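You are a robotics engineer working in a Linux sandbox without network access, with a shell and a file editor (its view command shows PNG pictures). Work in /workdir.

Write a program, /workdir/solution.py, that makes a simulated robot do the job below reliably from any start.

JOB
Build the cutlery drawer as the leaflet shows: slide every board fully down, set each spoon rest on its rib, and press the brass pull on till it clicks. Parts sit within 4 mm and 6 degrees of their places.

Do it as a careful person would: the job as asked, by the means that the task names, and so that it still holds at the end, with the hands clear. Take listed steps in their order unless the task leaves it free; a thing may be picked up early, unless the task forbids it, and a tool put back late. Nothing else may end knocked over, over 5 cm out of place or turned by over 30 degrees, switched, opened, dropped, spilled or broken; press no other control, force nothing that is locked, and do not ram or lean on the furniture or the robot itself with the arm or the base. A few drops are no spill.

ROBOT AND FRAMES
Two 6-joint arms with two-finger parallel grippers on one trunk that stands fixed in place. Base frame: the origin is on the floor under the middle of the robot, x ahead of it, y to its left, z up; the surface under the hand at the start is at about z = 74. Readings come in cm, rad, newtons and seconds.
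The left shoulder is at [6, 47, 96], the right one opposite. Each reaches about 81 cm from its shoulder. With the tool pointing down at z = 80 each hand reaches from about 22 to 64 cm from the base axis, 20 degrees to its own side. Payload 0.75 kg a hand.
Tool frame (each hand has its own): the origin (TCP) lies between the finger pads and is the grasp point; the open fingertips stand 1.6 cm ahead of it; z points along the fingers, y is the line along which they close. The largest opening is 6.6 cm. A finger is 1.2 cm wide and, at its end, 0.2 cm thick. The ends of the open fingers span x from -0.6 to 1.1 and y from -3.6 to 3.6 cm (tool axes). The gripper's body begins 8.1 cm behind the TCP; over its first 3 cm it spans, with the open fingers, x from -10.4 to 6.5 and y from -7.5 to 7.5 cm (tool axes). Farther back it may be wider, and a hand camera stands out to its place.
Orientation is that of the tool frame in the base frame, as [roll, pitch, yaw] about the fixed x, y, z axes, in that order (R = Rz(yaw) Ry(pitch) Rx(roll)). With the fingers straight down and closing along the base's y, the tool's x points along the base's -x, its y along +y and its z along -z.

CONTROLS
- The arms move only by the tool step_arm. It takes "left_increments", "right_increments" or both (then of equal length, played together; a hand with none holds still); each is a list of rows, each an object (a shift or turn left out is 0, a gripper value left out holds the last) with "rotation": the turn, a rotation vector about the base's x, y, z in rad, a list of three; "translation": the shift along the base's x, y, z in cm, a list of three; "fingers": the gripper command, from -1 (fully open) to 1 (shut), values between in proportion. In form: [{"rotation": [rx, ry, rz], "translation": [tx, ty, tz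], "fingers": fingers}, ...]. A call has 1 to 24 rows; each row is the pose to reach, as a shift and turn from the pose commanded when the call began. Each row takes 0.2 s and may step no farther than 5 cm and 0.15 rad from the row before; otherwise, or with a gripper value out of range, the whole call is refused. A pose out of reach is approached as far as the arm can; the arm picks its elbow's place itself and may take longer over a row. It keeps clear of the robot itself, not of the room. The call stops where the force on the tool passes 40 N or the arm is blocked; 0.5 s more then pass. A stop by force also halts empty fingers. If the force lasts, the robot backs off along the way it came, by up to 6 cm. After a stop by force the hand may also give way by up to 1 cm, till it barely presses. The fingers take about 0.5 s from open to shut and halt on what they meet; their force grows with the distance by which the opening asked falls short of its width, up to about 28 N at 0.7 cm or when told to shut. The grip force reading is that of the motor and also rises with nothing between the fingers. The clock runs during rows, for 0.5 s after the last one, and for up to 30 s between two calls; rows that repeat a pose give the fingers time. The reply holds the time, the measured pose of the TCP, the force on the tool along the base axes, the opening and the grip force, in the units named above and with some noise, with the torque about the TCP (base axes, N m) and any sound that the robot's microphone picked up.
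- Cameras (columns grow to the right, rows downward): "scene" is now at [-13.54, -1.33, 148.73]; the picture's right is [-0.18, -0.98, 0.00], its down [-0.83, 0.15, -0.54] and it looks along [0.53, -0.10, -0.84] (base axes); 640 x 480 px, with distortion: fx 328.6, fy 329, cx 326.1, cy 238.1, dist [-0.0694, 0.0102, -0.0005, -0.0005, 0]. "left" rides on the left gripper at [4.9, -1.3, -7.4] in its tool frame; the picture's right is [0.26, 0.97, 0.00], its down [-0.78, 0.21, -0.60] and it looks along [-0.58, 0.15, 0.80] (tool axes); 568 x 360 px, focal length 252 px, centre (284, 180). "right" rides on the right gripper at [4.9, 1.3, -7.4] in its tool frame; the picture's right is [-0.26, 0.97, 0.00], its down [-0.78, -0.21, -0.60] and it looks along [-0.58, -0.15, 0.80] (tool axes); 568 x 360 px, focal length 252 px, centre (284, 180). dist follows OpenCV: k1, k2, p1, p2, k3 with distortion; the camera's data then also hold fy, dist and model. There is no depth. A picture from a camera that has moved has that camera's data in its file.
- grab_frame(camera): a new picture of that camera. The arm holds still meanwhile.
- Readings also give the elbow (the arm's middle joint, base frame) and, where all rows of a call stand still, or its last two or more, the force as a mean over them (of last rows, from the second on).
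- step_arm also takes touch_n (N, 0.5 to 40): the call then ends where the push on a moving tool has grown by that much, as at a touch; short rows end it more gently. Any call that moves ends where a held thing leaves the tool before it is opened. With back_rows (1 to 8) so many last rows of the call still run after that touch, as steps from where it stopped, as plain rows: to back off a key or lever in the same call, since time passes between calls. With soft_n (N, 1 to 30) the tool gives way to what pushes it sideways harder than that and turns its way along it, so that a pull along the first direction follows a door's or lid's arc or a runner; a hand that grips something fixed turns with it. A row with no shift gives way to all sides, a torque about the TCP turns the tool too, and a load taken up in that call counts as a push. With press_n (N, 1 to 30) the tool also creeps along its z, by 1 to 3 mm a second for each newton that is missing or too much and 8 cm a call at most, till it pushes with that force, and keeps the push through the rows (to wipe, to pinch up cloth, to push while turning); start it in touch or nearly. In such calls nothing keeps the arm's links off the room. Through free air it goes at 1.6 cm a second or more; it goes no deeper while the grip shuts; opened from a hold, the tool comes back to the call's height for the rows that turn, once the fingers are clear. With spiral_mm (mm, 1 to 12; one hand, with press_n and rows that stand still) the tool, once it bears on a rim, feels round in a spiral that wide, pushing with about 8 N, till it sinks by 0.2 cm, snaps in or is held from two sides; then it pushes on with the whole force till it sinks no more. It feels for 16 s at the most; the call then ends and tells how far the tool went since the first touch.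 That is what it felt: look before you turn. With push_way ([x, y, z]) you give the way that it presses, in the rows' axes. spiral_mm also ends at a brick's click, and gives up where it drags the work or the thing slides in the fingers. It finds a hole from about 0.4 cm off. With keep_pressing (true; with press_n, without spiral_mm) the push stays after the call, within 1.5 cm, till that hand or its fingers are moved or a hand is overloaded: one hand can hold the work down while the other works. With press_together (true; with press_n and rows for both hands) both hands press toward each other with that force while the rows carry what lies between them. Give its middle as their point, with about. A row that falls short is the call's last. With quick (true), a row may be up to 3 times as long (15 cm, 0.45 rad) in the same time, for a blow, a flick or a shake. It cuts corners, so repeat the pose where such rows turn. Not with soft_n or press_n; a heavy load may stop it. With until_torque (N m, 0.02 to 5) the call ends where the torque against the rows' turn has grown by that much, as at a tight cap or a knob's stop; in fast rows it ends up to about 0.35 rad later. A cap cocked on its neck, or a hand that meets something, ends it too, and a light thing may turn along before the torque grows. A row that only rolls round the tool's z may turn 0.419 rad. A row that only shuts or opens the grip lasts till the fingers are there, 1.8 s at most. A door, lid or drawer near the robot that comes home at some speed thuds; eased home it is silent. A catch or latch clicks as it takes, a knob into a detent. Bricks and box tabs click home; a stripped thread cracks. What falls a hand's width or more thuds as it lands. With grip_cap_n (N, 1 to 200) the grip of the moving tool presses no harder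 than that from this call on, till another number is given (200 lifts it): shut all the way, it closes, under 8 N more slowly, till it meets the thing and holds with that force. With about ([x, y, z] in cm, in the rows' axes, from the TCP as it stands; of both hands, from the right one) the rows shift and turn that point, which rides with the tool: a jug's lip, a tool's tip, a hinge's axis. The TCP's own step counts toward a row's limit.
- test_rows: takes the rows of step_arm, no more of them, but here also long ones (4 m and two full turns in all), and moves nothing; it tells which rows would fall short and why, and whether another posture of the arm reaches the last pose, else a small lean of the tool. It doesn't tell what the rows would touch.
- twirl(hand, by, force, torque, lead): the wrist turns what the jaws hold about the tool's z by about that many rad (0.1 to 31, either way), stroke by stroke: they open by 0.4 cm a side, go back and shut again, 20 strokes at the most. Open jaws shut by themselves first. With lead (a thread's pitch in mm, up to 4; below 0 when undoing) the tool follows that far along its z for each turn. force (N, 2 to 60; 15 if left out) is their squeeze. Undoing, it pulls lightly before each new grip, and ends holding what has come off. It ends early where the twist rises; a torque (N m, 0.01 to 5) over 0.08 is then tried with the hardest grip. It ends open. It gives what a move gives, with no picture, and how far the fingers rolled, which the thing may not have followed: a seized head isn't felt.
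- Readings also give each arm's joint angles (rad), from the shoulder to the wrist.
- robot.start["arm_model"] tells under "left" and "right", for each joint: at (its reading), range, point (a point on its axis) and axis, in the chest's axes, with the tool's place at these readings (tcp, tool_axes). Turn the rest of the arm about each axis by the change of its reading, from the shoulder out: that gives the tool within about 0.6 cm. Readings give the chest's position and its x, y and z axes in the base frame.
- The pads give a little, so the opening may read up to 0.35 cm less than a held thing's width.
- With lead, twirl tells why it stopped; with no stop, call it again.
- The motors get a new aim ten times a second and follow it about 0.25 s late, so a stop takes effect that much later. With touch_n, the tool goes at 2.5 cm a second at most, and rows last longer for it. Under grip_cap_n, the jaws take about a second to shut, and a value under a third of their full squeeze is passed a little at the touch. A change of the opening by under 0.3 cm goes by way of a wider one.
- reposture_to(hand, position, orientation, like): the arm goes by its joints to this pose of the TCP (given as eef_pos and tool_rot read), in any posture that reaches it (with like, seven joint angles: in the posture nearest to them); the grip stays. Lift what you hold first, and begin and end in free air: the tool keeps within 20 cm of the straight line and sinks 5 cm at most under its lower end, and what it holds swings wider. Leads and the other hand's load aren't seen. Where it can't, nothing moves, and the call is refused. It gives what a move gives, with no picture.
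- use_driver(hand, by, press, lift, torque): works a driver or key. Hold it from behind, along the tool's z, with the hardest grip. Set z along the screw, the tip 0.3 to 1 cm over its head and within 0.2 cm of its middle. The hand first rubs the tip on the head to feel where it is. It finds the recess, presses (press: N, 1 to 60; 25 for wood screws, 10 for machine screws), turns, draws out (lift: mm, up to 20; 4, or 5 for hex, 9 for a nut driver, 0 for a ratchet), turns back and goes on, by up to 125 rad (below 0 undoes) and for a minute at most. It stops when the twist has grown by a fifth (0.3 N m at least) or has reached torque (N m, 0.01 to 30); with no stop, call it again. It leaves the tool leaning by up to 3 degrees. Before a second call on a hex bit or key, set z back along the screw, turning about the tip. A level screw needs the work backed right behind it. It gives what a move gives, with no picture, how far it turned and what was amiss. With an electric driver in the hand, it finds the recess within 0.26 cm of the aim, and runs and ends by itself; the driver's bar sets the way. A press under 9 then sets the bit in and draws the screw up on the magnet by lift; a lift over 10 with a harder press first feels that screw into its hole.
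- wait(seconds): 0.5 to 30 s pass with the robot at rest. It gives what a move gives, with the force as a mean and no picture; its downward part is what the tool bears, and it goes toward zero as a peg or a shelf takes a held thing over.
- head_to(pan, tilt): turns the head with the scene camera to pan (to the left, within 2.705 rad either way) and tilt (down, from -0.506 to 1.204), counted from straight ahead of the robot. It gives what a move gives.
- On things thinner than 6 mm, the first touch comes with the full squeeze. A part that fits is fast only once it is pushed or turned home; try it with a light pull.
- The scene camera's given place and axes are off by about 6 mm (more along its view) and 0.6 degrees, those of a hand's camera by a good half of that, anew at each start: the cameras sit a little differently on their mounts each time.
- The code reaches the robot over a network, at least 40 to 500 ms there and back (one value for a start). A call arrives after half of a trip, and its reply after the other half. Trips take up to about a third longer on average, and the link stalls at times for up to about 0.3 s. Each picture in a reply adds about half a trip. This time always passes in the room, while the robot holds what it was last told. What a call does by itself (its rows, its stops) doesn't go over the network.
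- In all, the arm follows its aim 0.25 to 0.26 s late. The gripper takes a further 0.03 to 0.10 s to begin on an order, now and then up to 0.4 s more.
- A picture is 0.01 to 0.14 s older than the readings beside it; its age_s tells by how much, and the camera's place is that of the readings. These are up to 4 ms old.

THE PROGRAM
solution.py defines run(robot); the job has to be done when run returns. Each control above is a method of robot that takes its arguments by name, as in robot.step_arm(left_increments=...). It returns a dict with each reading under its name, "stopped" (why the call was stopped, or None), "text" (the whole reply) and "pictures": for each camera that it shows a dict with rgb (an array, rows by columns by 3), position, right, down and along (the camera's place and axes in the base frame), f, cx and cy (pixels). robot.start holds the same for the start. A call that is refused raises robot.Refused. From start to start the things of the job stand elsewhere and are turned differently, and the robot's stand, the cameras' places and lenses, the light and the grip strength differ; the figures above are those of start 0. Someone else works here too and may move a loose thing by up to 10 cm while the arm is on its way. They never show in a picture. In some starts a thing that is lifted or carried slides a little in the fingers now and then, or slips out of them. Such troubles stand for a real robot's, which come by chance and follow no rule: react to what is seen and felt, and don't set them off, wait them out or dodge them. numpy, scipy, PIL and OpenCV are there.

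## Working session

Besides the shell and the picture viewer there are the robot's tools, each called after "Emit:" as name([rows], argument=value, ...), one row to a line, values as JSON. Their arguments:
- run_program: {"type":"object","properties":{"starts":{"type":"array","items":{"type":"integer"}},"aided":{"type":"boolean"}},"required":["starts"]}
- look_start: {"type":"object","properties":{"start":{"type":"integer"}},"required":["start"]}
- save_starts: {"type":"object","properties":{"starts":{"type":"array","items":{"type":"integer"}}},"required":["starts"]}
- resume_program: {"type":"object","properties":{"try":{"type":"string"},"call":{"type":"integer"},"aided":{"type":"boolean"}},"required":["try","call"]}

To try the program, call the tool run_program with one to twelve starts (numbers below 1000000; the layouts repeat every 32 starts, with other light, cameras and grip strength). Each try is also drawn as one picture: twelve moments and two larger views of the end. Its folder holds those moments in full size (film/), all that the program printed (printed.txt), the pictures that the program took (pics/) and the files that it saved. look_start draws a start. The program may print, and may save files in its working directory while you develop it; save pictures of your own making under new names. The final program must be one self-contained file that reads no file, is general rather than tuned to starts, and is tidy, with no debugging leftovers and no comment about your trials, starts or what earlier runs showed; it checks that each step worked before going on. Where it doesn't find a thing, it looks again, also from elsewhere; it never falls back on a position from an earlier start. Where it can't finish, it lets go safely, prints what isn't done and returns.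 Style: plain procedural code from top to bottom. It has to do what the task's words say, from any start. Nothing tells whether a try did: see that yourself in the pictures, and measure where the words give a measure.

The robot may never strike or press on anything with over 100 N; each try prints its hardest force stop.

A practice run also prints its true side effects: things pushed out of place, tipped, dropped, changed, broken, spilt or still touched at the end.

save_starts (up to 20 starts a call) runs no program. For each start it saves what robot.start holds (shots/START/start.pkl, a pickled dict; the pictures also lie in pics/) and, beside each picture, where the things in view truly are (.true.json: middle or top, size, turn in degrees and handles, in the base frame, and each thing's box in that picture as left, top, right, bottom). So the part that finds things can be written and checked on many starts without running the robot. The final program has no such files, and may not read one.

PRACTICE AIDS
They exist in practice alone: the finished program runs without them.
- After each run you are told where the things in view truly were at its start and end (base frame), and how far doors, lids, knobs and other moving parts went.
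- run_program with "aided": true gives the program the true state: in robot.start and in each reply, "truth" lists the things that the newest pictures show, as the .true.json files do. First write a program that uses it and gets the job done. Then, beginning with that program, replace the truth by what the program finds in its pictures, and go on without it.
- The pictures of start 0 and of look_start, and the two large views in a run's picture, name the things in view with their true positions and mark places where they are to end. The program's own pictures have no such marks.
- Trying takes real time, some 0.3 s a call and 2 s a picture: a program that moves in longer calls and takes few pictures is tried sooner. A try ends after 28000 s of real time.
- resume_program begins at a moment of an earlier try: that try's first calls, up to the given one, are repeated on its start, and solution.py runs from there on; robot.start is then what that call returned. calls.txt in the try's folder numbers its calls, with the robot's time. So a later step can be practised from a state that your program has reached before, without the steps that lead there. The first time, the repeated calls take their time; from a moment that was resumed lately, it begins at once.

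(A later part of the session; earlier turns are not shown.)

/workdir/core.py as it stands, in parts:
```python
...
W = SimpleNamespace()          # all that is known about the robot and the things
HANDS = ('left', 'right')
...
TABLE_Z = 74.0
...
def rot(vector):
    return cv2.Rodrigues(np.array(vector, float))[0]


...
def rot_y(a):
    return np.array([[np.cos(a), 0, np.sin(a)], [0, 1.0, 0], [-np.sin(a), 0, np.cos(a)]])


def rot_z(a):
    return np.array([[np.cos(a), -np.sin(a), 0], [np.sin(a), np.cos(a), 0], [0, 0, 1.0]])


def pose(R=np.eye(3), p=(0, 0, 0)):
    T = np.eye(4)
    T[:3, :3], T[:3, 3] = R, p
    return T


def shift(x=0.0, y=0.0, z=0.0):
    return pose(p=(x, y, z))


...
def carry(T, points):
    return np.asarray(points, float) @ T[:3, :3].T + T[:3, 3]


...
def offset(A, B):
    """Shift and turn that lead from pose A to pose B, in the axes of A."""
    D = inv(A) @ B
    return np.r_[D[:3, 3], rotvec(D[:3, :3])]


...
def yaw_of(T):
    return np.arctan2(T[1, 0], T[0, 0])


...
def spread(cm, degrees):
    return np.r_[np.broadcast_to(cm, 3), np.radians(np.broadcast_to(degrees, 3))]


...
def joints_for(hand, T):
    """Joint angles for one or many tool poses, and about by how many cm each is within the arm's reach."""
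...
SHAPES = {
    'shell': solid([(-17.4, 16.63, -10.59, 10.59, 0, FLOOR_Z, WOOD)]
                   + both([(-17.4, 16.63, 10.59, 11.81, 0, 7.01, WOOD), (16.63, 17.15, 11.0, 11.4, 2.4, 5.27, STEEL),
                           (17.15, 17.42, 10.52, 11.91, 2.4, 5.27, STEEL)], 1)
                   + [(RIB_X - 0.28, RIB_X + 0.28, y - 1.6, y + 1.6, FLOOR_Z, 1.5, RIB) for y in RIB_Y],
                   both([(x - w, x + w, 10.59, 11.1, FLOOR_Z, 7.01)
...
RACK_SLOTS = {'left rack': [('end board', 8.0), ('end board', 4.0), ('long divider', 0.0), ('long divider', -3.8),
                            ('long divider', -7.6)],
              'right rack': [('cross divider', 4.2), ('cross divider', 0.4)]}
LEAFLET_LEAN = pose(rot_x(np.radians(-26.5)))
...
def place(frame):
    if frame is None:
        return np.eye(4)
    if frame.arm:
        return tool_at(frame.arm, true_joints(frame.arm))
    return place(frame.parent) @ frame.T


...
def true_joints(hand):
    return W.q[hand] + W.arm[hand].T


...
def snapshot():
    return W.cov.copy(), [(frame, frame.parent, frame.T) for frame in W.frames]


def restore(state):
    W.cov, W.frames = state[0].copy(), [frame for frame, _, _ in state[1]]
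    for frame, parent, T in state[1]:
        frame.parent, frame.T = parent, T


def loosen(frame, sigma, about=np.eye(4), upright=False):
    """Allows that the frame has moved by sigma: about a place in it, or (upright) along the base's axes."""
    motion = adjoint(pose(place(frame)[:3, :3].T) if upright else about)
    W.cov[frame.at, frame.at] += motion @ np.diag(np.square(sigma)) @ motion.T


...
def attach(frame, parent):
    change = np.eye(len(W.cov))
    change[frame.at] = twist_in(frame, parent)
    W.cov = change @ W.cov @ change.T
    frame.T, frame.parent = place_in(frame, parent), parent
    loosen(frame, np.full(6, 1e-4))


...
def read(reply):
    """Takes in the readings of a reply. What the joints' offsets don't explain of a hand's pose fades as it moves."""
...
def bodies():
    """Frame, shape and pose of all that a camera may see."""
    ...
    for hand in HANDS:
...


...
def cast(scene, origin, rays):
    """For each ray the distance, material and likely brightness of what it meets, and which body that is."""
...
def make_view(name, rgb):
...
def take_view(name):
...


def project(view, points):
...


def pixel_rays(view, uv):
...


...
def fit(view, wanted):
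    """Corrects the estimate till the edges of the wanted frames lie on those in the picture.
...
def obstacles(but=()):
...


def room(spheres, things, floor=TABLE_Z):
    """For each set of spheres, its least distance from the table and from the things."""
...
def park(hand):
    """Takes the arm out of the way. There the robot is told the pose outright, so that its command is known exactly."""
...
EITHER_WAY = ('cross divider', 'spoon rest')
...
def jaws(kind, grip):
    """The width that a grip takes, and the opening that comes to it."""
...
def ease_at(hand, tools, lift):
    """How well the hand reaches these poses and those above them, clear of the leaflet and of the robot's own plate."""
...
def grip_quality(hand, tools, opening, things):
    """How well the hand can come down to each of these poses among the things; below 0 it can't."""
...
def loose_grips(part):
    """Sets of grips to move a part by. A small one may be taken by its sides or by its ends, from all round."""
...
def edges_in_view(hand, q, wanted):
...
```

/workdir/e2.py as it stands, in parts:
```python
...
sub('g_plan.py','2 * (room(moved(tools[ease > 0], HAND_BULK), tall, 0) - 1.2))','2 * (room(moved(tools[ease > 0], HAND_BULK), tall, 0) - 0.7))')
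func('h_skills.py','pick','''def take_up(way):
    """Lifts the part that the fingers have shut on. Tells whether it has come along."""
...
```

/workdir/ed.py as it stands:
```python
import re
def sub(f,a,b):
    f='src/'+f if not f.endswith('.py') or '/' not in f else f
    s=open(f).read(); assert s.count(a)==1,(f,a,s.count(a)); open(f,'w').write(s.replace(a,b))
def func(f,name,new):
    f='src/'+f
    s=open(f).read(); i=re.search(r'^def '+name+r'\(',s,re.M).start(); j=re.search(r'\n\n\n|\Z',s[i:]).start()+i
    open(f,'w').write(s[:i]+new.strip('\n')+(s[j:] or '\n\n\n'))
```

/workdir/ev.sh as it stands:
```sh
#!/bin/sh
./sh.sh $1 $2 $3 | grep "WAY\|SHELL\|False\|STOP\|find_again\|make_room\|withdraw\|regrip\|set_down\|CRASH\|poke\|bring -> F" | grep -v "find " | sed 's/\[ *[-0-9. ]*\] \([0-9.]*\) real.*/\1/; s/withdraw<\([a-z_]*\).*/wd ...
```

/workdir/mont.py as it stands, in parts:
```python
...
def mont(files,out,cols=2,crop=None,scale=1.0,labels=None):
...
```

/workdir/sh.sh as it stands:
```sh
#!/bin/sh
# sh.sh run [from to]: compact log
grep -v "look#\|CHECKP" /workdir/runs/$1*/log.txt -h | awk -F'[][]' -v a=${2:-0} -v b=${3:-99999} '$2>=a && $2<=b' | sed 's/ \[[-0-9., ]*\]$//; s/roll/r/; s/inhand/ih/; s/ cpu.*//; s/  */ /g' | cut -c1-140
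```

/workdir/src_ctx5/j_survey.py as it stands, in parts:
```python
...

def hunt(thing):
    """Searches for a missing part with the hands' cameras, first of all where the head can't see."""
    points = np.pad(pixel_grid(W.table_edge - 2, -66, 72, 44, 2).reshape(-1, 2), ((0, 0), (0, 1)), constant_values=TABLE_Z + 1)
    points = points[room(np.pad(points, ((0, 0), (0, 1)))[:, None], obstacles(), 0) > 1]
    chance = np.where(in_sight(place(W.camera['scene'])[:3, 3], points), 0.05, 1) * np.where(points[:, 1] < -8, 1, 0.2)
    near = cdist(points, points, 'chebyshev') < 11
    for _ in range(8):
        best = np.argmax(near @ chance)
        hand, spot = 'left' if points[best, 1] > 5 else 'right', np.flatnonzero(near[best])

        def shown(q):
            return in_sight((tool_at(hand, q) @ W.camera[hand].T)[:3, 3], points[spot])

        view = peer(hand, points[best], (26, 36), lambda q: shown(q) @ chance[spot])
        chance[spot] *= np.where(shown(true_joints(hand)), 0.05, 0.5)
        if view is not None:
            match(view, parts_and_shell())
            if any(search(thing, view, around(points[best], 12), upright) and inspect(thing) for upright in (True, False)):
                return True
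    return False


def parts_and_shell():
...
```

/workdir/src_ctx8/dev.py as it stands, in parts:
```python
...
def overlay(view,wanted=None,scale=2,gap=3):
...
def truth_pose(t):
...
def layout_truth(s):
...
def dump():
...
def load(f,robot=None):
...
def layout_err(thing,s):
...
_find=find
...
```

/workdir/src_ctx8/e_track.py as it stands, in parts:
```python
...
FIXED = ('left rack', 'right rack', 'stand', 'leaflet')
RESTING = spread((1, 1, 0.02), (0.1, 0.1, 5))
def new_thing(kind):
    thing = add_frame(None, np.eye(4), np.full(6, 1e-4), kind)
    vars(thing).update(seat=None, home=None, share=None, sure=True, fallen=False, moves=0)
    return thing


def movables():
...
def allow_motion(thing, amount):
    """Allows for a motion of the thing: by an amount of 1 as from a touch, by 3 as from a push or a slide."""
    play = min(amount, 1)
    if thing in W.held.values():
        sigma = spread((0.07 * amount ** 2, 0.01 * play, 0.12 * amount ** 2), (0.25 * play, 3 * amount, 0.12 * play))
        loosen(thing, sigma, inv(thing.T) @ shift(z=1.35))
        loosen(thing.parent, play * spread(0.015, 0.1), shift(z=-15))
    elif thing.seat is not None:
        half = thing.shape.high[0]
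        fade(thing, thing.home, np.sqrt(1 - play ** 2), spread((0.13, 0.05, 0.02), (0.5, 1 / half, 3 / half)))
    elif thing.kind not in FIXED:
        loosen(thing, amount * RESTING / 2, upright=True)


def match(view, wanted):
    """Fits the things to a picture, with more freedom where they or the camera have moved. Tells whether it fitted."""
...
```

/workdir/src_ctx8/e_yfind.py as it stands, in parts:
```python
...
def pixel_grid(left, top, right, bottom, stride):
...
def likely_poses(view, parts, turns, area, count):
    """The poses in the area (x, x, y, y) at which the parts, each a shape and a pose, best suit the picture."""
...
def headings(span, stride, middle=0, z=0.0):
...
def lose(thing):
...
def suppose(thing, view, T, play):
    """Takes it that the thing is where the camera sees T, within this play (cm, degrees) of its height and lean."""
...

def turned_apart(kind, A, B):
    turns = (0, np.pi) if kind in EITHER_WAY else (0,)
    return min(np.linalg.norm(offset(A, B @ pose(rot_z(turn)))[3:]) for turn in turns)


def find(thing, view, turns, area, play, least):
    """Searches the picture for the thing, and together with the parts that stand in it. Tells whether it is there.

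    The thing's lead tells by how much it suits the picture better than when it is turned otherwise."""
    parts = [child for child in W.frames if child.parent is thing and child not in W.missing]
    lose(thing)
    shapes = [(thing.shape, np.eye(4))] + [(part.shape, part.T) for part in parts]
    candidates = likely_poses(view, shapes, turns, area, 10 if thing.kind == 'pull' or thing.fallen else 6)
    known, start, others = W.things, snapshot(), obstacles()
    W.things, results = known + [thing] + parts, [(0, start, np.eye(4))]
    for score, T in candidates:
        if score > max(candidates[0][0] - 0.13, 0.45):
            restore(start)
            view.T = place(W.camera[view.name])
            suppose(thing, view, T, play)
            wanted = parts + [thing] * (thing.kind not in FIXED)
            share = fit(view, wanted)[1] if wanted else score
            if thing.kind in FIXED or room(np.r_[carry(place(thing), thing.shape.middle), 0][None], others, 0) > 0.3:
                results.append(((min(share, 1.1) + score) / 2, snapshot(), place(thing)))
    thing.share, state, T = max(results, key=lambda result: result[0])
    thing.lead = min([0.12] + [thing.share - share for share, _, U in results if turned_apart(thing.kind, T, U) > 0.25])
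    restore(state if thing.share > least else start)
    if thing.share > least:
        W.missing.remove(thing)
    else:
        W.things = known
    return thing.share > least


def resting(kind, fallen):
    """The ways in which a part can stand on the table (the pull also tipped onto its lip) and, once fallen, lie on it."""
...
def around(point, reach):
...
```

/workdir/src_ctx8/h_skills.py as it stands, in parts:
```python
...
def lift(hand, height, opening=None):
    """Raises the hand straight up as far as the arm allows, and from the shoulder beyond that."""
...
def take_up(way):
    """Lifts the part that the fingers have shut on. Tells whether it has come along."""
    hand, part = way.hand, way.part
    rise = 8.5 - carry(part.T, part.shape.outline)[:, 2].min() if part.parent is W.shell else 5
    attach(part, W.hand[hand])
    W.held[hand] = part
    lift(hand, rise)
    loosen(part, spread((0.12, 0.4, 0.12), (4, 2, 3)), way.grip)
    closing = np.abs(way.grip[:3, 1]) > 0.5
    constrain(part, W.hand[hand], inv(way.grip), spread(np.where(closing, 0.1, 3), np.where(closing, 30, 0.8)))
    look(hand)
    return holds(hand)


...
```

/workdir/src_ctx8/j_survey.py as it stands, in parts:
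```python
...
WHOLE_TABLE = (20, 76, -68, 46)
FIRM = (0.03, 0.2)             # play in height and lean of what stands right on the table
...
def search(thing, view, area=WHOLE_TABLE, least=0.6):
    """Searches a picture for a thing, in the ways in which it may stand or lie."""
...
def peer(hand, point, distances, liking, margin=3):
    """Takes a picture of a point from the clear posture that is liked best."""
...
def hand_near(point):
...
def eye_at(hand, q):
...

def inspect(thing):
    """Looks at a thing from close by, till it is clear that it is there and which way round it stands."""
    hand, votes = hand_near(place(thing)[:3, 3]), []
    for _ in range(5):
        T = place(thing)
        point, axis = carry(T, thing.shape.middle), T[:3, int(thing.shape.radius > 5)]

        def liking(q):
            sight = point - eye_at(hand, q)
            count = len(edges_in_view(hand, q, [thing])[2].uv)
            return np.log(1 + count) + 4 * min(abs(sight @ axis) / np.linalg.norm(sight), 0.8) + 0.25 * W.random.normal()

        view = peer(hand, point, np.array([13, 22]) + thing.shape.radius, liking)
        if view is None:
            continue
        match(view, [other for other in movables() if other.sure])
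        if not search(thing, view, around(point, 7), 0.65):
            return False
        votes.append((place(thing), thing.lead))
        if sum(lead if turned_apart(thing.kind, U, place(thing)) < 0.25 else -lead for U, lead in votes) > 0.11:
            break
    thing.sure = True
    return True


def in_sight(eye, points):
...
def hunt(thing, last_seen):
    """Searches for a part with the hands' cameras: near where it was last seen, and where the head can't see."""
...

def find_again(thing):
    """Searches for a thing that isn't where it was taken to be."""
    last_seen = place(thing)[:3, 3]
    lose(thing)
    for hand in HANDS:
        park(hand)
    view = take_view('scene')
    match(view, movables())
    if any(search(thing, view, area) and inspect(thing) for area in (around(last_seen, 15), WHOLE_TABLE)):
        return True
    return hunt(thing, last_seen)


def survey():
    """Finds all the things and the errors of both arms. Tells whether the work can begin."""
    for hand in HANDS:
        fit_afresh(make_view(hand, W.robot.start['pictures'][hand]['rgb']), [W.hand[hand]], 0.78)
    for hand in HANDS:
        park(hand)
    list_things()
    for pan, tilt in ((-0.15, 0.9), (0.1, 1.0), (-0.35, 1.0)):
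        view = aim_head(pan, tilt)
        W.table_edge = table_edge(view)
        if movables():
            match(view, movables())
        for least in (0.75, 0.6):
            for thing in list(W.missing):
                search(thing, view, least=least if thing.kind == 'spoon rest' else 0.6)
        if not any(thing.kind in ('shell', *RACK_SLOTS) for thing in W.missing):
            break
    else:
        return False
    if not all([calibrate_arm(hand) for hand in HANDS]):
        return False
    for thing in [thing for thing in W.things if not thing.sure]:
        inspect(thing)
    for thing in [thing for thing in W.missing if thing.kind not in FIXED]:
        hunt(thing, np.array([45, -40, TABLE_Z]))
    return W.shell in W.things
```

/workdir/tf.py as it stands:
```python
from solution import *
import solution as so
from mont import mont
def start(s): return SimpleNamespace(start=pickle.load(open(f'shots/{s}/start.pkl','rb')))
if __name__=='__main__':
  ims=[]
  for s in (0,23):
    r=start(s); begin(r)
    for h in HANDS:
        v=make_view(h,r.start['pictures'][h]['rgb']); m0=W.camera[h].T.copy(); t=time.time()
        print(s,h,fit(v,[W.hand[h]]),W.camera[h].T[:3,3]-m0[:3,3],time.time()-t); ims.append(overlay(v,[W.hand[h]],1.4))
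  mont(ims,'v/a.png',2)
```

View /workdir/v/a.png

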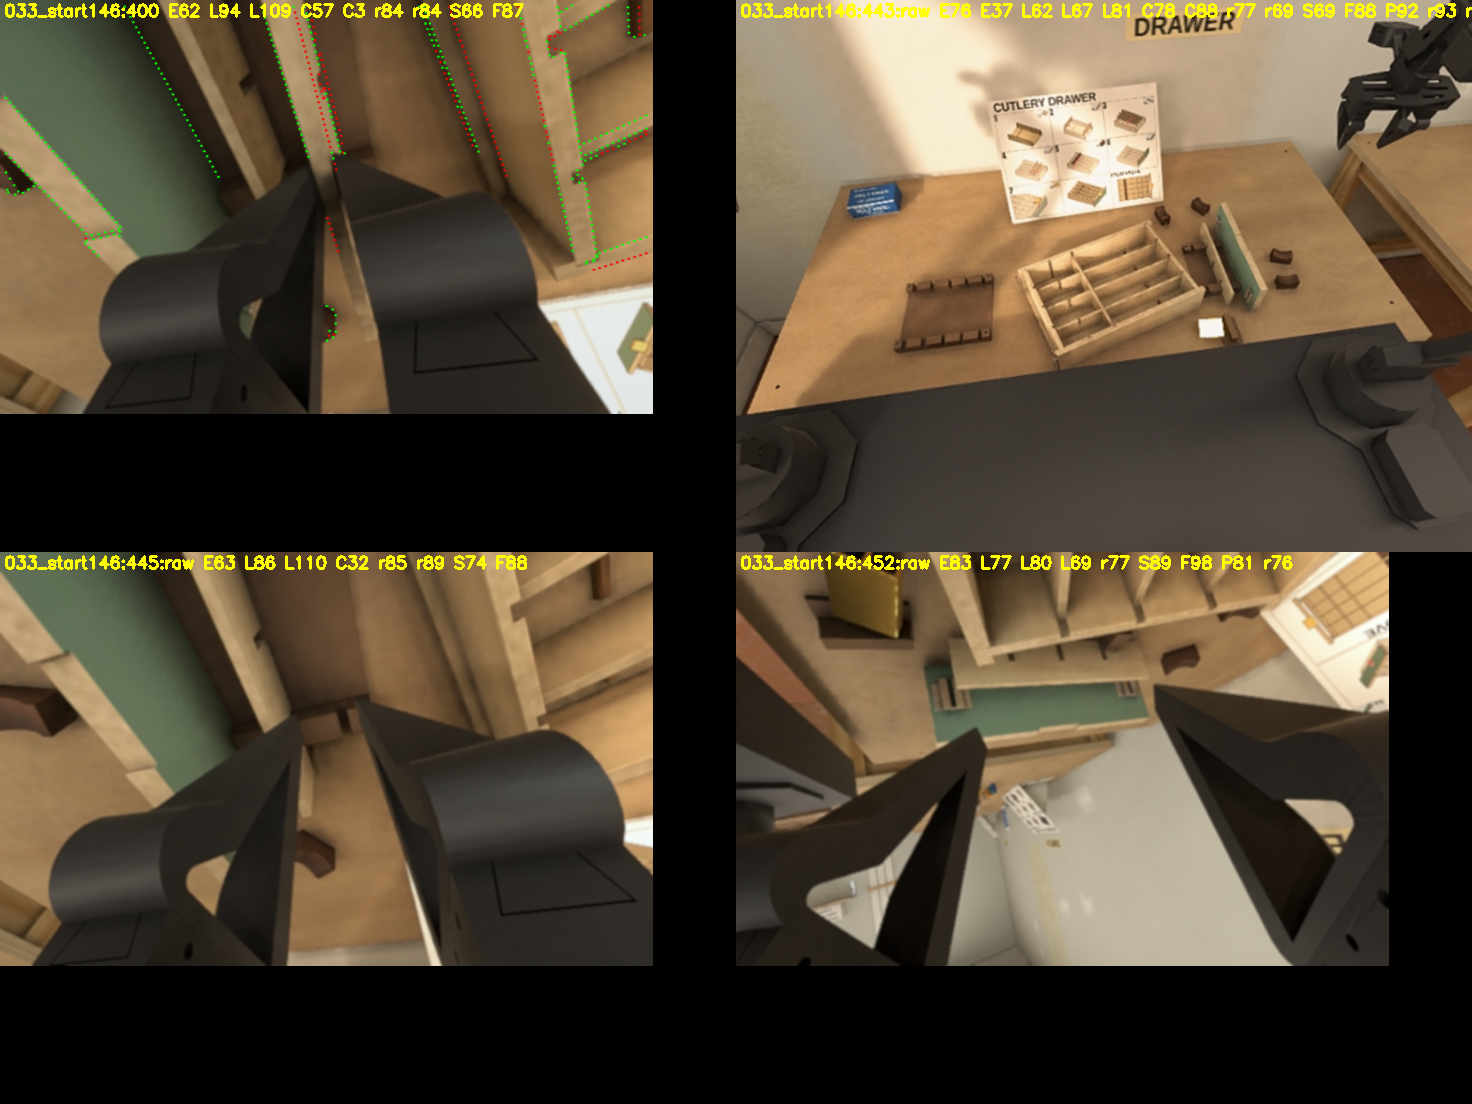

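```bash
cd /workdir && cat > t93.py <<'E'
import glob,re
for d in sorted(glob.glob('runs/03[123]_*')):
    L=open(d+'/log.txt').read().split('\n'); out=[]; kind=None
    for l in L:
        if ' WAY ' in l: kind=l.split('WAY ')[1][0]; first=True
        if 'view_afresh<bring' in l and first:
            first=False; ih=float(l.split('inhand ')[1].split()[0]); out.append(f'{kind}{ih:.0f}')
    s=int(d.split('start')[1]); print(s,s%32,' '.join(out))
E
python t93.py
```

```text
100 4 
96 0 
97 1 
104 8 e0 e0 l0 l4 l-0 c-0 c-0 s1 s-0 s-0 s-0 f-1
106 10 e0 e0 l0 l-2 l-0 c1 c0 s-2 s0 s0 s1 f-0 p1
111 15 e0 e-0 l-0 l0 l0 c0 c-0 s2 s1 s1 s0 f0 p0
114 18 e0 e0 l-4 l0 l-0 c0 c0 s-0 s0 s-0 s0 f0 f-17
115 19 e0 e0 l3 l5 l-0 c-1 c0 s0 s1 s-1 s0 f0 p1
119 23 e0 e-0
121 25 e0 e0 l0 l0 l0 c0 c1 s0 s0 s-0 s-0 f1 p1
126 30 e-0 e0 l0 l0 l-0 c0 c0 s-0 s1 s-0 s-0 f0 p-0
36 4 e0 e-0 l-2 l0 l0 c0 c0 s0 s0 s-1 s0 f0 p-0
8 8 e0 e0 l0 l0 l0 c0 c0 s-1 s0 s0 s0 f0 f-0 f-0 f-4 f-1
98 2 e0 e-0 l0 l0 l0 c0 c0 s0 s-0 s-0 s-0 f0 p0
99 3 e0 e0 l-0 l0 l-0 c1 c0 s0 s0 s1 s0 f-0 p3
133 5 e-0 e4 l0 l0 l-0 c4 c1 s0 s0 s2 s0 f-0 p0
134 6 e0 e0 l0 l0 l-0 c0 c0 s0 s0 s-0 s1 f0 p0
136 8 e0 e1 e-1
137 9 e1 e-0 l0 l0 l2 c-0 c-0 s-1 s1 s0 s0 f-0 p-5
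140 12 e0 e-0 l-0 l-0 l0 c-2 c0 s0 s0 s-0 s0 f0 p0
145 17 e0 e0 l0 l2 l0 c-0 c0 s1 s0 s-0
146 18 e0 e-0 l0 l0 l-0 c-6
149 21 e2 e0 l-0 l-0 l-1 c0 c-0 s0 s0 s1 s-0 f0 p1
151 23 e0
154 26 e2 e2
155 27 e0 e0 l-0 l0 l-0 c-1 c-0 s0 s1 s-0 s0 f-0 p-1
157 29 e1 e0 l0 l-0 l-0 c0 c0 s0 s1 s0 s0 f-0 p5
```

```bash
cd /workdir && cat > t94.py <<'E'
from tf import *
import glob
L={}
for f in sorted(glob.glob('runs/0[23]*/ck_s.pkl')):
    s=int(f.split('start')[1].split('/')[0].split('_')[0])%32
    try: load(f)
    except Exception as e: continue
    for t in W.things:
        if t.kind=='leaflet': L[s]=place(t)
for s in range(32):
    tr=[truth_pose(t) for t in layout_truth(s) if t['name']=='drawer leaflet']
    if tr: L.setdefault(s,tr[0])
    print(s, tr and tr[0][:2,3].round(0), L[s][:2,3].round(0) if s in L else None,end='; ')
pickle.dump(L,open('leaflets.pkl','wb'))
E
python t94.py; ls runs | sed 's/_start.*//' | uniq -c | tail -12; ls runs/033_start154 | grep -v "pkl"
```

```text
0 [] [65. -0.]; 1 [67. -7.] [67. -6.]; 2 [ 70. -15.] [ 70. -15.]; 3 [67.  3.] [66.  3.]; 4 [67. -3.] [65. -2.]; 5 [67. -9.] [ 65. -10.]; 6 [] [ 68. -15.]; 7 [69. -3.] [69. -2.]; 8 [] [78.  3.]; 9 [69.  2.] [68.  2.]; 10 [] [69. -5.]; 11 [] None; 12 [67.  8.] [66.  8.]; 13 [] None; 14 [] None; 15 [] [68. -3.]; 16 [] None; 17 [68. -9.] [ 67. -10.]; 18 [70. -6.] [69. -7.]; 19 [] [77. -8.]; 20 [] None; 21 [67.  5.] [67.  6.]; 22 [66.  5.] [66.  5.]; 23 [61.  3.] [60.  2.]; 24 [68. -5.] [68. -5.]; 25 [] [73.  0.]; 26 [] [68.  6.]; 27 [] [78. -3.]; 28 [69. -9.] [69. -9.]; 29 [65.  5.] [65.  5.]; 30 [70. -9.] [68. -9.]; 31 [] None;       3 022
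      2 023
      3 024
      2 025
      3 026
      1 027
      6 028
      6 029
      6 030
      3 031
     12 032
     12 033
calls.txt
film
film.png
log.txt
pics
printed.txt
solution.py
```

```bash
cd /workdir && ls runs/033_start145/ck_* | tr '\n' ' '; ./ev.sh 033_start145 1300 | cut -c1-900; cat > t95.py <<'E'
from tf import *
load(sys.argv[1])
for t in W.things:
    if t.seat is None: print(t.kind,place(t)[:3,3].round(1),round(np.degrees(yaw_of(place(t)))),place(t)[2,2].round(2))
part=max([t for t in W.things if t.kind=='spoon rest'],key=lambda t:place(t)[0,3])
for poses in loose_grips(part):
    tools=place(part)@poses
    e=joints_for('right',tools)[1]; e2=ease_at('right',tools,3.5); q=grip_quality('right',tools,jaws(part.kind,poses[0])[1],obstacles(but=[part]))
    for k in np.argsort(-e)[:6]: print(tools[k][:3,2].round(2),e[k].round(1),e2[k].round(1),q[k].round(1))
E
python t95.py $(ls -t runs/033_start145/look*.pkl | head -1)
```

```text
runs/033_start145/ck_1.pkl runs/033_start145/ck_10.pkl runs/033_start145/ck_10f0.pkl runs/033_start145/ck_2.pkl runs/033_start145/ck_3.pkl runs/033_start145/ck_4.pkl runs/033_start145/ck_5.pkl runs/033_start145/ck_6.pkl runs/033_start145/ck_7.pkl runs/033_start145/ck_8.pkl runs/033_start145/ck_9.pkl runs/033_start145/ck_s.pkl [1354] WAY spoon rest right 2 7.0;[1521] SHELL [ 45. -13.] 173 goal [ 45. -13.] 173;[1527] WAY spoon rest right 3 6.2;[1535] pick:False;[1546] find_again spoon rest:True;[1595] set_down:True;[1595] make_room:True;[1648] set_down:True;[1648] make_room:True;[1699] set_down:True;[1699] make_room:True;[1753] set_down:True;[1753] make_room:True;[1808] set_down:True;[1808] make_room:True;[1843] pick:False;[1843] make_room:False;[1859] find_again pull:True;
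shell [ 45.1 -13.   74. ] 173 1.0
left rack [39.5 28.  74. ] -1 1.0
right rack [ 41.8 -34.9  74. ] -1 1.0
leaflet [ 67.  -10.1  74. ] -99 0.89
stand [ 25.2 -32.2  74. ] -5 1.0
front [ 59.3 -49.5  74. ] -78 1.0
spoon rest [ 70.6 -37.1  74. ] -96 1.0
pull [ 38.4 -55.4  74.5] -57 0.93
[ 0.03  0.31 -0.95] -4.2 -4.2 -4.2
[ 0.03  0.31 -0.95] -4.2 -4.2 -4.2
[ 0.03  0.31 -0.95] -4.3 -4.3 -4.3
[ 0.03  0.31 -0.95] -4.3 -4.3 -4.3
[ 0.05  0.45 -0.89] -4.6 -4.6 -4.6
[ 0.05  0.45 -0.89] -4.6 -4.6 -4.6
[ 0.88 -0.1  -0.46] 4.0 3.9 -29.3
[ 0.88 -0.1  -0.46] 4.0 3.9 -31.9
[ 0.58 -0.06 -0.81] 4.0 0.6 -23.8
[ 0.58 -0.06 -0.81] 4.0 0.6 -17.7
[ 0.58 -0.06 -0.81] 4.0 1.4 -23.1
[ 0.58 -0.06 -0.81] 4.0 1.4 -15.7
```

```bash
cd /workdir && n=$(grep "look#" runs/033_start145/log.txt | awk -F'[][]' '$2>1546' | head -1 | sed 's/.*look#\([0-9]*\).*/\1/'); python t95.py runs/033_start145/look0$n.pkl; grep "way_aside" runs/033_start145/log.txt | head -8
```

```text
shell [ 45.1 -13.   73.9] 173 1.0
left rack [39.5 28.  74. ] -1 1.0
right rack [ 41.8 -34.9  74. ] -1 1.0
leaflet [ 66.9 -10.1  74. ] -99 0.89
stand [ 25.2 -32.2  74. ] -5 1.0
front [ 41.9 -39.5  74.6] -1 1.0
pull [ 25.2 -32.7  74.3] 2 1.0
spoon rest [ 70.5 -36.9  74. ] -96 1.0
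[ 0.03  0.31 -0.95] -4.2 -4.2 -4.2
[ 0.03  0.31 -0.95] -4.2 -4.2 -4.2
[ 0.03  0.31 -0.95] -4.3 -4.3 -4.3
[ 0.03  0.31 -0.95] -4.3 -4.3 -4.3
[ 0.04  0.45 -0.89] -4.6 -4.6 -4.6
[ 0.04  0.45 -0.89] -4.6 -4.6 -4.6
[ 0.89 -0.09 -0.45] 4.1 4.1 -15.9
[ 0.89 -0.09 -0.45] 4.1 4.1 -32.1
[ 0.89 -0.09 -0.45] 3.8 3.3 -17.7
[ 0.89 -0.09 -0.45] 3.8 3.3 -33.9
[ 0.59 -0.06 -0.81] 3.8 0.9 -17.4
[ 0.59 -0.06 -0.81] 3.8 0.9 -18.0
[1546] way_aside front -> SimpleNamespace cpu 6.9
[1546] way_aside pull -> SimpleNamespace cpu 0.7
[1546] way_aside spoon rest -> None cpu 0.1
[1546] way_aside spoon rest -> None cpu 0.2
[1546] way_aside spoon rest -> None cpu 0.1
[1601] way_aside front -> SimpleNamespace cpu 3.8
[1601] way_aside pull -> SimpleNamespace cpu 4.7
[1601] way_aside spoon rest -> None cpu 0.2
```

```bash
cd /workdir && cat > e1.py <<'E'
from ed import *
sub('e_track.py',"vars(thing).update(seat=None, home=None, share=None, sure=True, fallen=False, moves=0)",
 "vars(thing).update(seat=None, home=None, share=None, lead=0, guess=None, sure=True, fallen=False, moves=0)")
sub('e_track.py',"""    elif thing.kind not in FIXED:
        loosen(thing, amount * RESTING / 2, upright=True)""","""    elif thing.parent is not None and thing.parent.kind in RACK_SLOTS:
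        loosen(thing, amount * spread((0.4, 0.03, 0.02), (0.4, 0.1, 0.15)))
    elif thing.kind not in FIXED:
        loosen(thing, amount * RESTING / 2, upright=True)""")
func('e_yfind.py','find','''def find(thing, view, turns, area, play, least, hints=()):
    """Searches the picture for the thing, together with the parts that stand in it. Tells whether it is there.

    Its lead tells by how much it suits the picture better than when turned otherwise; hinted poses carry it on."""
    parts = [child for child in W.frames if child.parent is thing and child not in W.missing]
    things, missing, start = list(W.things), list(W.missing), snapshot()
    lose(thing)
    shapes, others = [(thing.shape, np.eye(4))] + [(part.shape, part.T) for part in parts], obstacles()
    likely = likely_poses(view, shapes, turns, area, 10 if thing.kind == 'pull' or thing.fallen else 6)
    W.things, results = W.things + [thing] + parts, []

    def try_pose(score, T):
        restore(start)
        view.T = place(W.camera[view.name])
        suppose(thing, view, T, play)
        wanted = parts + [thing] * (thing.kind not in FIXED)
        share, T = min(fit(view, wanted)[1] if wanted else score, 1.1), place(thing)
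        score, value = score or share - 0.12, (share + (score or share - 0.12)) / 2
        hinted = any(turned_apart(thing.kind, T, hint) < 0.25 for hint in hints)
        if thing.kind in FIXED or has_room(thing, others):
            results.append(SimpleNamespace(score=score, value=value, rank=value + hinted * thing.lead, T=T, state=snapshot()))

    for candidate in [(score, T) for score, T in likely if score > max(likely[0][0] - 0.13, 0.45)] + [(0, T) for T in hints]:
        try_pose(*candidate)
    for best in sorted(results, key=lambda result: result.rank)[-1:] * (thing.kind not in FIXED):
        for axis in np.eye(3)[2 * (not thing.fallen):]:
            try_pose(best.score, best.T @ shift(*thing.shape.middle) @ pose(rot(np.pi * axis)) @ shift(*-thing.shape.middle))
    best = max(results, key=lambda result: result.rank, default=None)
    thing.share = best.value if best else 0
    if thing.share <= least:
        restore(start)
        W.things, W.missing = things, missing
        thing.guess = best.T if best and thing.guess is None else thing.guess
        return False
    restore(best.state)
    thing.lead = min([0.12] + [best.rank - other.rank for other in results if turned_apart(thing.kind, best.T, other.T) > 0.25])
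    W.missing.remove(thing)
    return True
''')
sub('e_yfind.py','''def find(thing, view''','''def has_room(thing, others):
    """Whether the thing, where it is taken to be, stays out of the others."""
    points = np.pad(carry(place(thing), np.vstack([thing.shape.middle, thing.shape.outline])), ((0, 0), (0, 1)))
    gaps = room(points[:, None], others, 0)
    return gaps[0] > 0.3 and (gaps < 0.3).mean() < 0.4


def find(thing, view''')
func('j_survey.py','search','''def search(thing, view, area=WHOLE_TABLE, least=0.6, hints=()):
    """Searches a picture for a thing, in the ways in which it may stand or lie."""
    kind = thing.kind
    if kind in RACK_SLOTS:
        return find(thing, view, headings(12, 3), (30, 62, 8, 50) if kind == 'left rack' else (30, 62, -55, -12), FIRM, 0.5)
    if kind == 'leaflet':
        return find(thing, view, [T @ LEAFLET_LEAN for T in headings(36, 3, -90)], (58, 84, -24, 18), (0.3, 2), 0.45)
    if kind == 'stand':
        return find(thing, view, headings(30, 10), (20, 45, -45, -20), FIRM, 0.62)
    play = (1, 6) if thing.fallen else {'shell': FIRM, 'spoon rest': FIRM, 'pull': (0.5, 3)}.get(kind, (0.4, 1))
    found = find(thing, view, resting(kind, thing.fallen), area, play, 0.45 if kind == 'shell' else least, hints)
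    thing.sure = found and kind in ('shell', 'spoon rest') and not thing.fallen and thing.share > 0.7 and thing.lead > 0.05
    return found
''')
func('j_survey.py','inspect','''def inspect(thing):
    """Looks at a thing from close by, till it is clear whether it is there and which way round it stands."""
    hits, misses, thing.lead = 0, 0, min(thing.lead, 0.03)
    for _ in range(6):
        T = place(thing)
        point, axis = carry(T, thing.shape.middle), T[:3, int(thing.shape.radius > 5)]
        hand = hand_near(point)

        def liking(q):
            sight = point - eye_at(hand, q)
            count = len(edges_in_view(hand, q, [thing])[2].uv)
            return 2.5 * np.log(1 + count) + 4 * min(abs(sight @ axis) / np.linalg.norm(sight), 0.75) + 0.3 * W.random.normal()

        view = peer(hand, point, np.array([13, 22]) + thing.shape.radius, liking)
        if view is not None:
            match(view, [other for other in movables() if other.sure])
            found = search(thing, view, around(point, 7), 0.68, [T])
            hits, misses = hits + found, misses + (not found)
            if found and thing.lead > 0.11 and hits > misses + (thing.share < 0.8) or misses > hits + 1:
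                break
    thing.sure = hits >= misses
    if not thing.sure:
        lose(thing)
    return thing.sure
''')
func('j_survey.py','hunt','''def hunt(thing):
    """Searches for a part with the hands' cameras: near where it is guessed to be, and where the head can't see."""
    points = np.pad(pixel_grid(W.table_edge - 2, -66, 76, 44, 2).reshape(-1, 2), ((0, 0), (0, 1)), constant_values=TABLE_Z + 0.5)
    points = points[room(np.pad(points, ((0, 0), (0, 1)))[:, None], obstacles(), 0) > 0]
    distances = cdist(points, points, 'chebyshev')
    chance = np.where((distances < 3) @ ~in_sight(place(W.camera['scene'])[:3, 3], points), 1, 0.1)
    if thing.guess is not None:
        away = np.linalg.norm(points - thing.guess[:3, 3], axis=1)
        chance = chance / (1 + (away / 20) ** 2) + 5 * (away < 5)
    for _ in range(10):
        best = np.argmax(np.exp(-(distances / 8) ** 2) @ chance)
        hand, spot = hand_near(points[best]), np.flatnonzero(distances[best] < 11)
        view = peer(hand, points[best], np.array([22, 32]) + thing.shape.radius,
                    lambda q: in_sight(eye_at(hand, q), points[spot]) @ chance[spot])
        chance[spot] *= np.where(in_sight(eye_at(hand, true_joints(hand)), points[spot]), 0.05, 0.5)
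        if view is not None:
            match(view, movables())
            if search(thing, view, around(points[best], 12), 0.65) and inspect(thing):
                return True
    thing.guess = None
    return False
''')
func('j_survey.py','find_again','''def find_again(thing):
    """Searches for a thing that isn't where it was taken to be: first about where it last stood."""
    if thing in W.things:
        thing.guess = place(thing)
    lose(thing)
    for hand in HANDS:
        park(hand)
    view, thing.lead = take_view('scene'), 0.03
    match(view, movables())
    if thing.guess is not None:
        hints = [thing.guess @ shift(x) for x in (-1.5, 0, 1.5)]
        if search(thing, view, around(thing.guess[:3, 3], 15), hints=hints) and inspect(thing):
            return True
    return search(thing, view) and inspect(thing) or hunt(thing)
''')
sub('j_survey.py',"hunt(thing, np.array([45, -40, TABLE_Z]))","hunt(thing)")
sub('h_skills.py',"""    attach(part, W.hand[hand])
    W.held[hand] = part
    lift(hand, rise)""","""    part.guess, W.held[hand] = place(part), part
    attach(part, W.hand[hand])
    lift(hand, rise)""")
E
python e1.py && ./mk.sh && cat > t96.py <<'E'
from tf import *
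import glob
# replay finds with new code
for a in sys.argv[1:]:
    run,n=a.split(':')[:2]
    d,name,thing,args,k=pickle.load(open(f'runs/033_start{run}/find{int(n):04d}.pkl','rb'))
    vars(W).clear(); vars(W).update(d); del W.calls; W.robot=None; W.layout=int(run)
    for t in W.frames:
        if t.kind: t.shape=SHAPES[t.kind]; t.guess=None; t.lead=0.03
    v=make_view(name,W.rgb); hints=[place(thing)] if thing in W.things else []
    t0=time.time(); r=so._find(thing,v,*args,hints=hints)
    print(a,thing.kind,len(hints),r,f'{thing.share:.2f}/{thing.lead:.2f}',place(thing)[:3,3].round(1),round(np.degrees(yaw_of(place(thing)))),place(thing)[2,2].round(2),f'{time.time()-t0:.1f}s')
E
ls runs/033_start146/find04* runs/033_start136/find02* runs/033_start154/find0[23]* | sed 's/.*start//; s/.find0*/:/; s/.pkl//' | tr '\n' ' '
```

```text
136:209 136:240 146:452 146:454 146:456 146:459 146:461 146:465 146:468 146:470 146:475 146:479 146:483 154:211 154:214 154:220 154:225 154:227 154:229 154:231 154:233 154:279 154:285 154:287 154:290 154:295 154:300 154:304 154:306 154:312 154:318 154:323 154:325 154:327 154:329 154:334 154:339 154:342 
```

```bash
cd /workdir && python t96.py 136:209 136:240 146:452 146:465 146:468 154:285 154:287 154:290 154:295 154:300 154:306 154:312 154:323 154:325 154:327 154:329 154:334; grep "find " runs/033_start136/log.txt | tail -8 | cut -c1-100
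```

```text
136:209 end board 1 True 0.85/0.06 [50.1 32.4 80.7] -180 -1.0 2.8s
136:240 end board 1 True 0.88/0.01 [49.9 32.2 74.7] 0 1.0 1.4s
146:452 cross divider 1 True 0.79/0.12 [ 42.4 -33.7  74.7] 179 1.0 0.8s
146:465 cross divider 0 True 0.73/0.12 [ 42.6 -33.8  74.5] 179 1.0 0.7s
146:468 cross divider 1 True 0.81/0.12 [ 42.5 -33.9  74.6] 179 1.0 0.5s
154:285 end board 1 True 0.80/0.02 [57.9 -1.4 81.7] -117 -0.93 1.9s
154:287 end board 1 True 0.78/0.02 [57.8 -3.4 81.2] -113 -0.9 2.1s
154:290 end board 1 True 0.81/0.00 [ 76.9 -11.6  76.7] -5 -0.17 1.7s
154:295 end board 1 True 0.74/0.01 [ 76.3 -16.   74.2] 175 0.42 1.4s
154:300 end board 1 False 0.59/0.03 [ 76.2 -16.5  74.7] 177 0.05 1.9s
154:306 end board 1 True 0.71/0.00 [71.9  1.4 74. ] -93 0.07 2.0s
154:312 end board 1 True 0.89/0.02 [72.4  0.3 75. ] -92 -0.31 2.2s
154:323 end board 0 False 0.56/0.03 [66.2  0.7 74. ] 87 0.27 1.8s
154:325 end board 0 True 0.79/0.00 [71.8 -5.  75.5] -93 -0.2 1.7s
154:327 end board 1 True 0.92/0.03 [65.9 -4.7 74.4] 87 0.33 1.9s
154:329 end board 1 True 0.88/0.03 [66.  -4.6 73.9] 88 0.35 1.4s
154:334 end board 1 True 0.81/0.03 [65.9 -4.7 74.2] 88 0.39 1.6s
[159]   find right pull 0.90/0.07 True [ 45. -47.] -6,-4,0,0°
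[169]   find right pull 0.90/0.07 True [ 45. -47.] -6,-3,-1,-2°
[178]   find right spoon rest 0.81/0.12 True [ 59. -45.] -5,-6,-0,-0°
[186]   find right spoon rest 0.81/0.12 True [ 59. -45.] -5,-6,-0,0°
[424]   find scene end board 0.73/0.02 True [50. 32.] 8,-2,-2,-0°
[437]   find left end board 0.69/0.12 True [44. 25.] -52,-72,-10,-46°
[517]   find scene end board 0.75/0.04 True [51. 33.] 15,2,-8,-1°
[525]   find left end board 0.90/0.12 True [50. 33.] 1,8,-3,180°
```

```bash
cd /workdir && cat >> t96.py <<'E'
    if os.environ.get('IM'):
        globals().setdefault('ims',[]).append(overlay(v,[thing] if r else None,0.9,4)); globals().setdefault('lab',[]).append(a)
if os.environ.get('IM'): mont(ims,'v/a.png',3,labels=lab)
E
rm -f v/a.png; IM=1 python t96.py 136:209 154:285 154:290 154:312 154:327 154:334 >/dev/null
```

```text
(no output)
```

View /workdir/v/a.png

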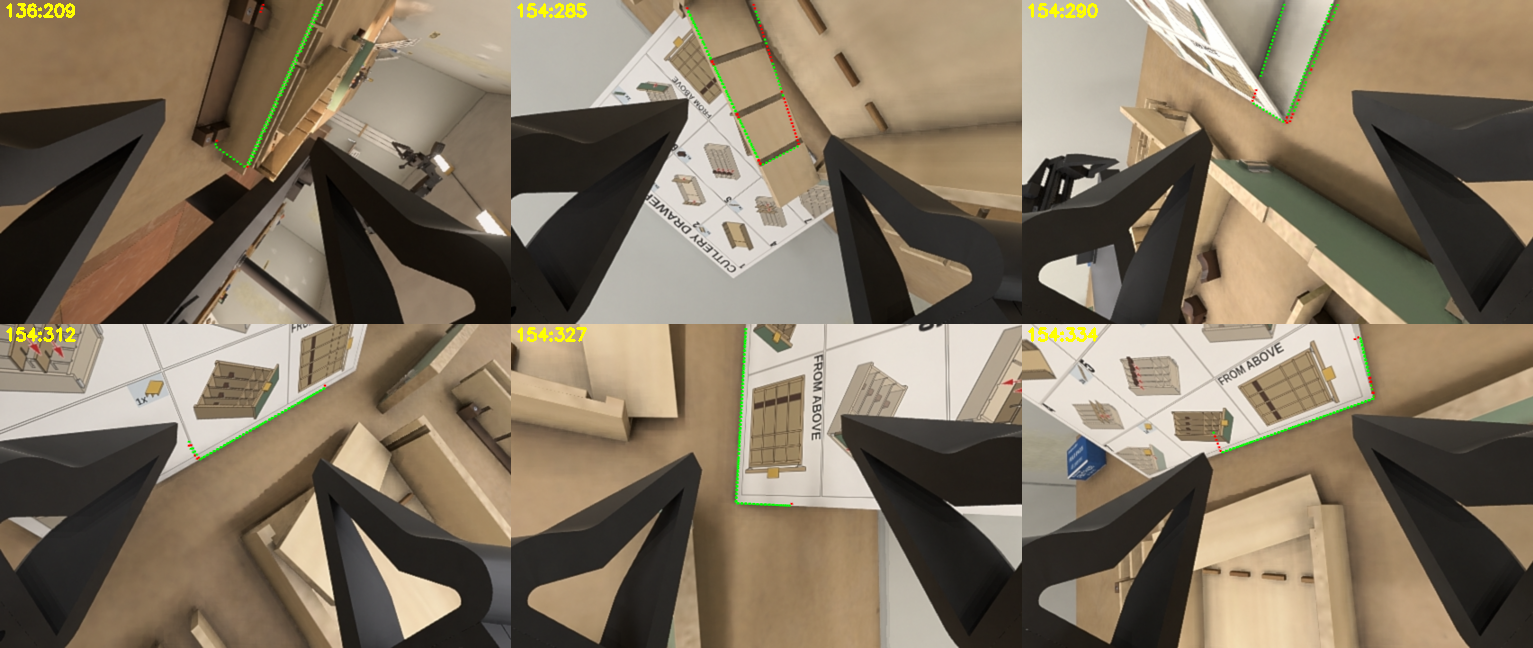

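```bash
cd /workdir && cat > e2.py <<'E'
from ed import *
func('e_yfind.py','has_room','''def shown(view, thing):
    """How much of a part the picture shows, in the part's own colour."""
    shape, scene = thing.shape, bodies()
    uv = project(view, carry(place(thing), shape.middle + W.random.uniform(-0.45, 0.45, (80, 3)) * (shape.high - shape.low)))[0]
    uv = uv[((uv > 0) & (uv < view.size)).all(1)]
    _, material, _, who = cast(scene, view.T[:3, 3], pixel_rays(view, uv))
    return view.like[uv[:, 1].astype(int), uv[:, 0].astype(int), material] @ (who == W.things.index(thing)) / 80


def is_plausible(view, thing, others):
    """Whether a thing, where it is taken to be, stays out of the others and shows well enough."""
    middle = np.r_[carry(place(thing), thing.shape.middle), 0]
    return thing.kind in FIXED or room(middle[None], others, 0) > 0.3 and shown(view, thing) > 0.12
''')
sub('e_yfind.py',"if thing.kind in FIXED or has_room(thing, others):","if is_plausible(view, thing, others):")
sub('e_yfind.py',"for axis in np.eye(3)[2 * (not thing.fallen):]:","for axis in np.eye(3)[2 * (best.T[2, 2] > 0.8):]:")
func('e_yfind.py','turned_apart','''def turned_apart(kind, A, B):
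    twin = rot_z(np.pi) if kind in EITHER_WAY else rot_y(np.pi * (kind == 'end board'))
    return min(np.linalg.norm(offset(A, U)[3:]) for U in (B, B @ pose(twin)))
''')
E
python e2.py && ./mk.sh && python t96.py 136:209 136:240 146:452 146:465 146:468 154:285 154:290 154:295 154:306 154:312  154:325 154:327 154:329 154:334; cat > t97.py <<'E'
from tf import *
import glob,random
fs=sorted(glob.glob('runs/03[23]*/find0*.pkl')); fs=[f for f in fs if int(f[-8:-4])<75]; random.seed(0); random.shuffle(fs)
R={}
for f in fs[:70]:
    d,name,thing,args,k=pickle.load(open(f,'rb'))
    vars(W).clear(); vars(W).update(d); del W.calls; W.robot=None; s=int(f.split('start')[1].split('/')[0])
    if thing not in W.things: continue
    for t in W.frames:
        if t.kind: t.shape=SHAPES[t.kind]; t.guess=None; t.lead=0.03
    v=make_view(name,W.rgb); r=so._find(thing,v,*args,hints=[place(thing)])
    R.setdefault(thing.kind,[]).append(f'{thing.share:.2f}/{thing.lead:.2f}/{shown(v,thing) if r else 0:.2f}/{layout_err(thing,s).split(",")[-1]}')
for k in R: print(k,' '.join(R[k]))
E
python t97.py
```

```text
136:209 end board 1 True 0.76/0.10 [50.3 32.8 74.8] 2 1.0 2.2s
136:240 end board 1 True 0.88/0.01 [49.9 32.2 74.7] 0 1.0 1.5s
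146:452 cross divider 1 True 0.79/0.12 [ 42.4 -33.7  74.7] 179 1.0 1.1s
146:465 cross divider 0 True 0.73/0.12 [ 42.6 -33.8  74.5] 179 1.0 1.9s
146:468 cross divider 1 True 0.81/0.12 [ 42.5 -33.9  74.6] 179 1.0 0.8s
154:285 end board 1 True 0.78/0.12 [56.3  0.3 76. ] 62 0.94 1.9s
154:290 end board 1 False 0.32/0.03 [ 69.2 -15.5  74.1] -9 1.0 1.7s
154:295 end board 1 True 0.71/0.12 [ 76.6 -10.4  74.9] -4 -0.05 1.5s
154:306 end board 1 False 0.00/0.03 [66.1  1.  74.6] 87 0.26 2.1s
154:312 end board 1 True 0.89/0.12 [72.4  0.3 75. ] -92 -0.31 1.9s
154:325 end board 0 False 0.00/0.03 [66.2  0.7 74. ] 87 0.27 2.1s
154:327 end board 1 True 0.92/0.12 [71.6 -5.  76.4] -93 -0.35 1.7s
154:329 end board 1 False 0.00/0.03 [65.9 -4.7 74.2] 87 0.31 1.6s
154:334 end board 1 True 0.81/0.03 [71.6 -5.  76.5] -92 -0.41 1.5s
front 1.04/0.12/0.66/-0° 0.82/0.11/0.97/-0° 1.01/0.11/0.77/-0° 0.95/0.10/0.84/-0° 0.90/0.11/0.94/-1° 0.89/0.12/0.97/-1° 0.90/0.11/0.89/-0° 0.95/0.08/0.91/0° 0.95/0.08/0.94/1° 0.92/0.12/0.95/-0° 0.95/0.10/0.73/-1° 0.79/0.07/0.95/-0° 0.86/0.12/0.96/-1° 1.00/0.11/0.64/-1° 0.86/0.12/0.99/-1° 1.04/0.12/0.70/-0° 0.95/0.09/0.81/1° 1.03/0.11/0.94/-1° 0.92/0.08/0.63/-1° 0.92/0.11/0.74/-2° 0.99/0.09/0.75/0° 1.03/0.11/0.63/-1° 0.98/0.12/0.57/-0° 0.95/0.09/0.68/-1° 1.02/0.11/0.80/0° 1.01/0.10/0.92/-1°
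pull 0.94/0.06/0.93/-3° 0.92/0.08/1.00/-1° 0.87/0.06/0.93/-1° 0.85/0.07/0.91/-0° 0.99/0.11/0.94/-1° 0.90/0.07/0.89/-0° 1.04/0.12/0.92/-3° 0.90/0.10/0.97/-1° 1.03/0.12/0.97/-0° 0.95/0.12/0.55/-0° 0.99/0.05/0.98/0° 0.93/0.04/0.66/1° 0.91/0.05/0.92/0° 0.94/0.09/0.95/-1° 0.94/0.12/0.85/-0° 0.53/0.03/0.00/180° 0.91/0.11/0.58/2°
shell 0.56/0.12/0.93/-1°
spoon rest 0.92/0.12/0.98/-0° 0.78/0.12/0.88/-2° 0.92/0.12/0.61/0° 0.84/0.12/0.70/-1° 0.95/0.12/0.99/0° 0.90/0.12/0.80/0° 0.88/0.12/0.94/-1° 0.85/0.12/0.86/-1° 0.87/0.12/0.92/-2° 0.81/0.12/0.94/0° 0.91/0.12/0.96/-0° 0.96/0.12/0.65/-1° 0.91/0.12/0.54/-1° 0.91/0.12/0.97/0° 0.83/0.12/0.94/-1°
```

```bash
cd /workdir && sed -i "s/f'{time.time()-t0:.1f}s')/f'{time.time()-t0:.1f}s',r and shown(v,thing).round(2))/" t96.py && rm -f v/a.png; IM=1 python t96.py 136:209 136:240 146:452 154:295 154:312 154:327
```

```text
136:209 end board 1 True 0.76/0.10 [50.3 32.8 74.8] 2 1.0 2.3s 0.8
136:240 end board 1 True 0.88/0.01 [49.9 32.2 74.7] 0 1.0 1.9s 0.55
146:452 cross divider 1 True 0.79/0.12 [ 42.4 -33.7  74.7] 179 1.0 0.9s 0.77
154:295 end board 1 True 0.71/0.12 [ 76.6 -10.4  74.9] -4 -0.05 2.0s 0.04
154:312 end board 1 True 0.89/0.12 [72.4  0.3 75. ] -92 -0.31 2.4s 0.07
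154:327 end board 1 True 0.92/0.12 [71.6 -5.  76.4] -93 -0.35 2.1s 0.18
```

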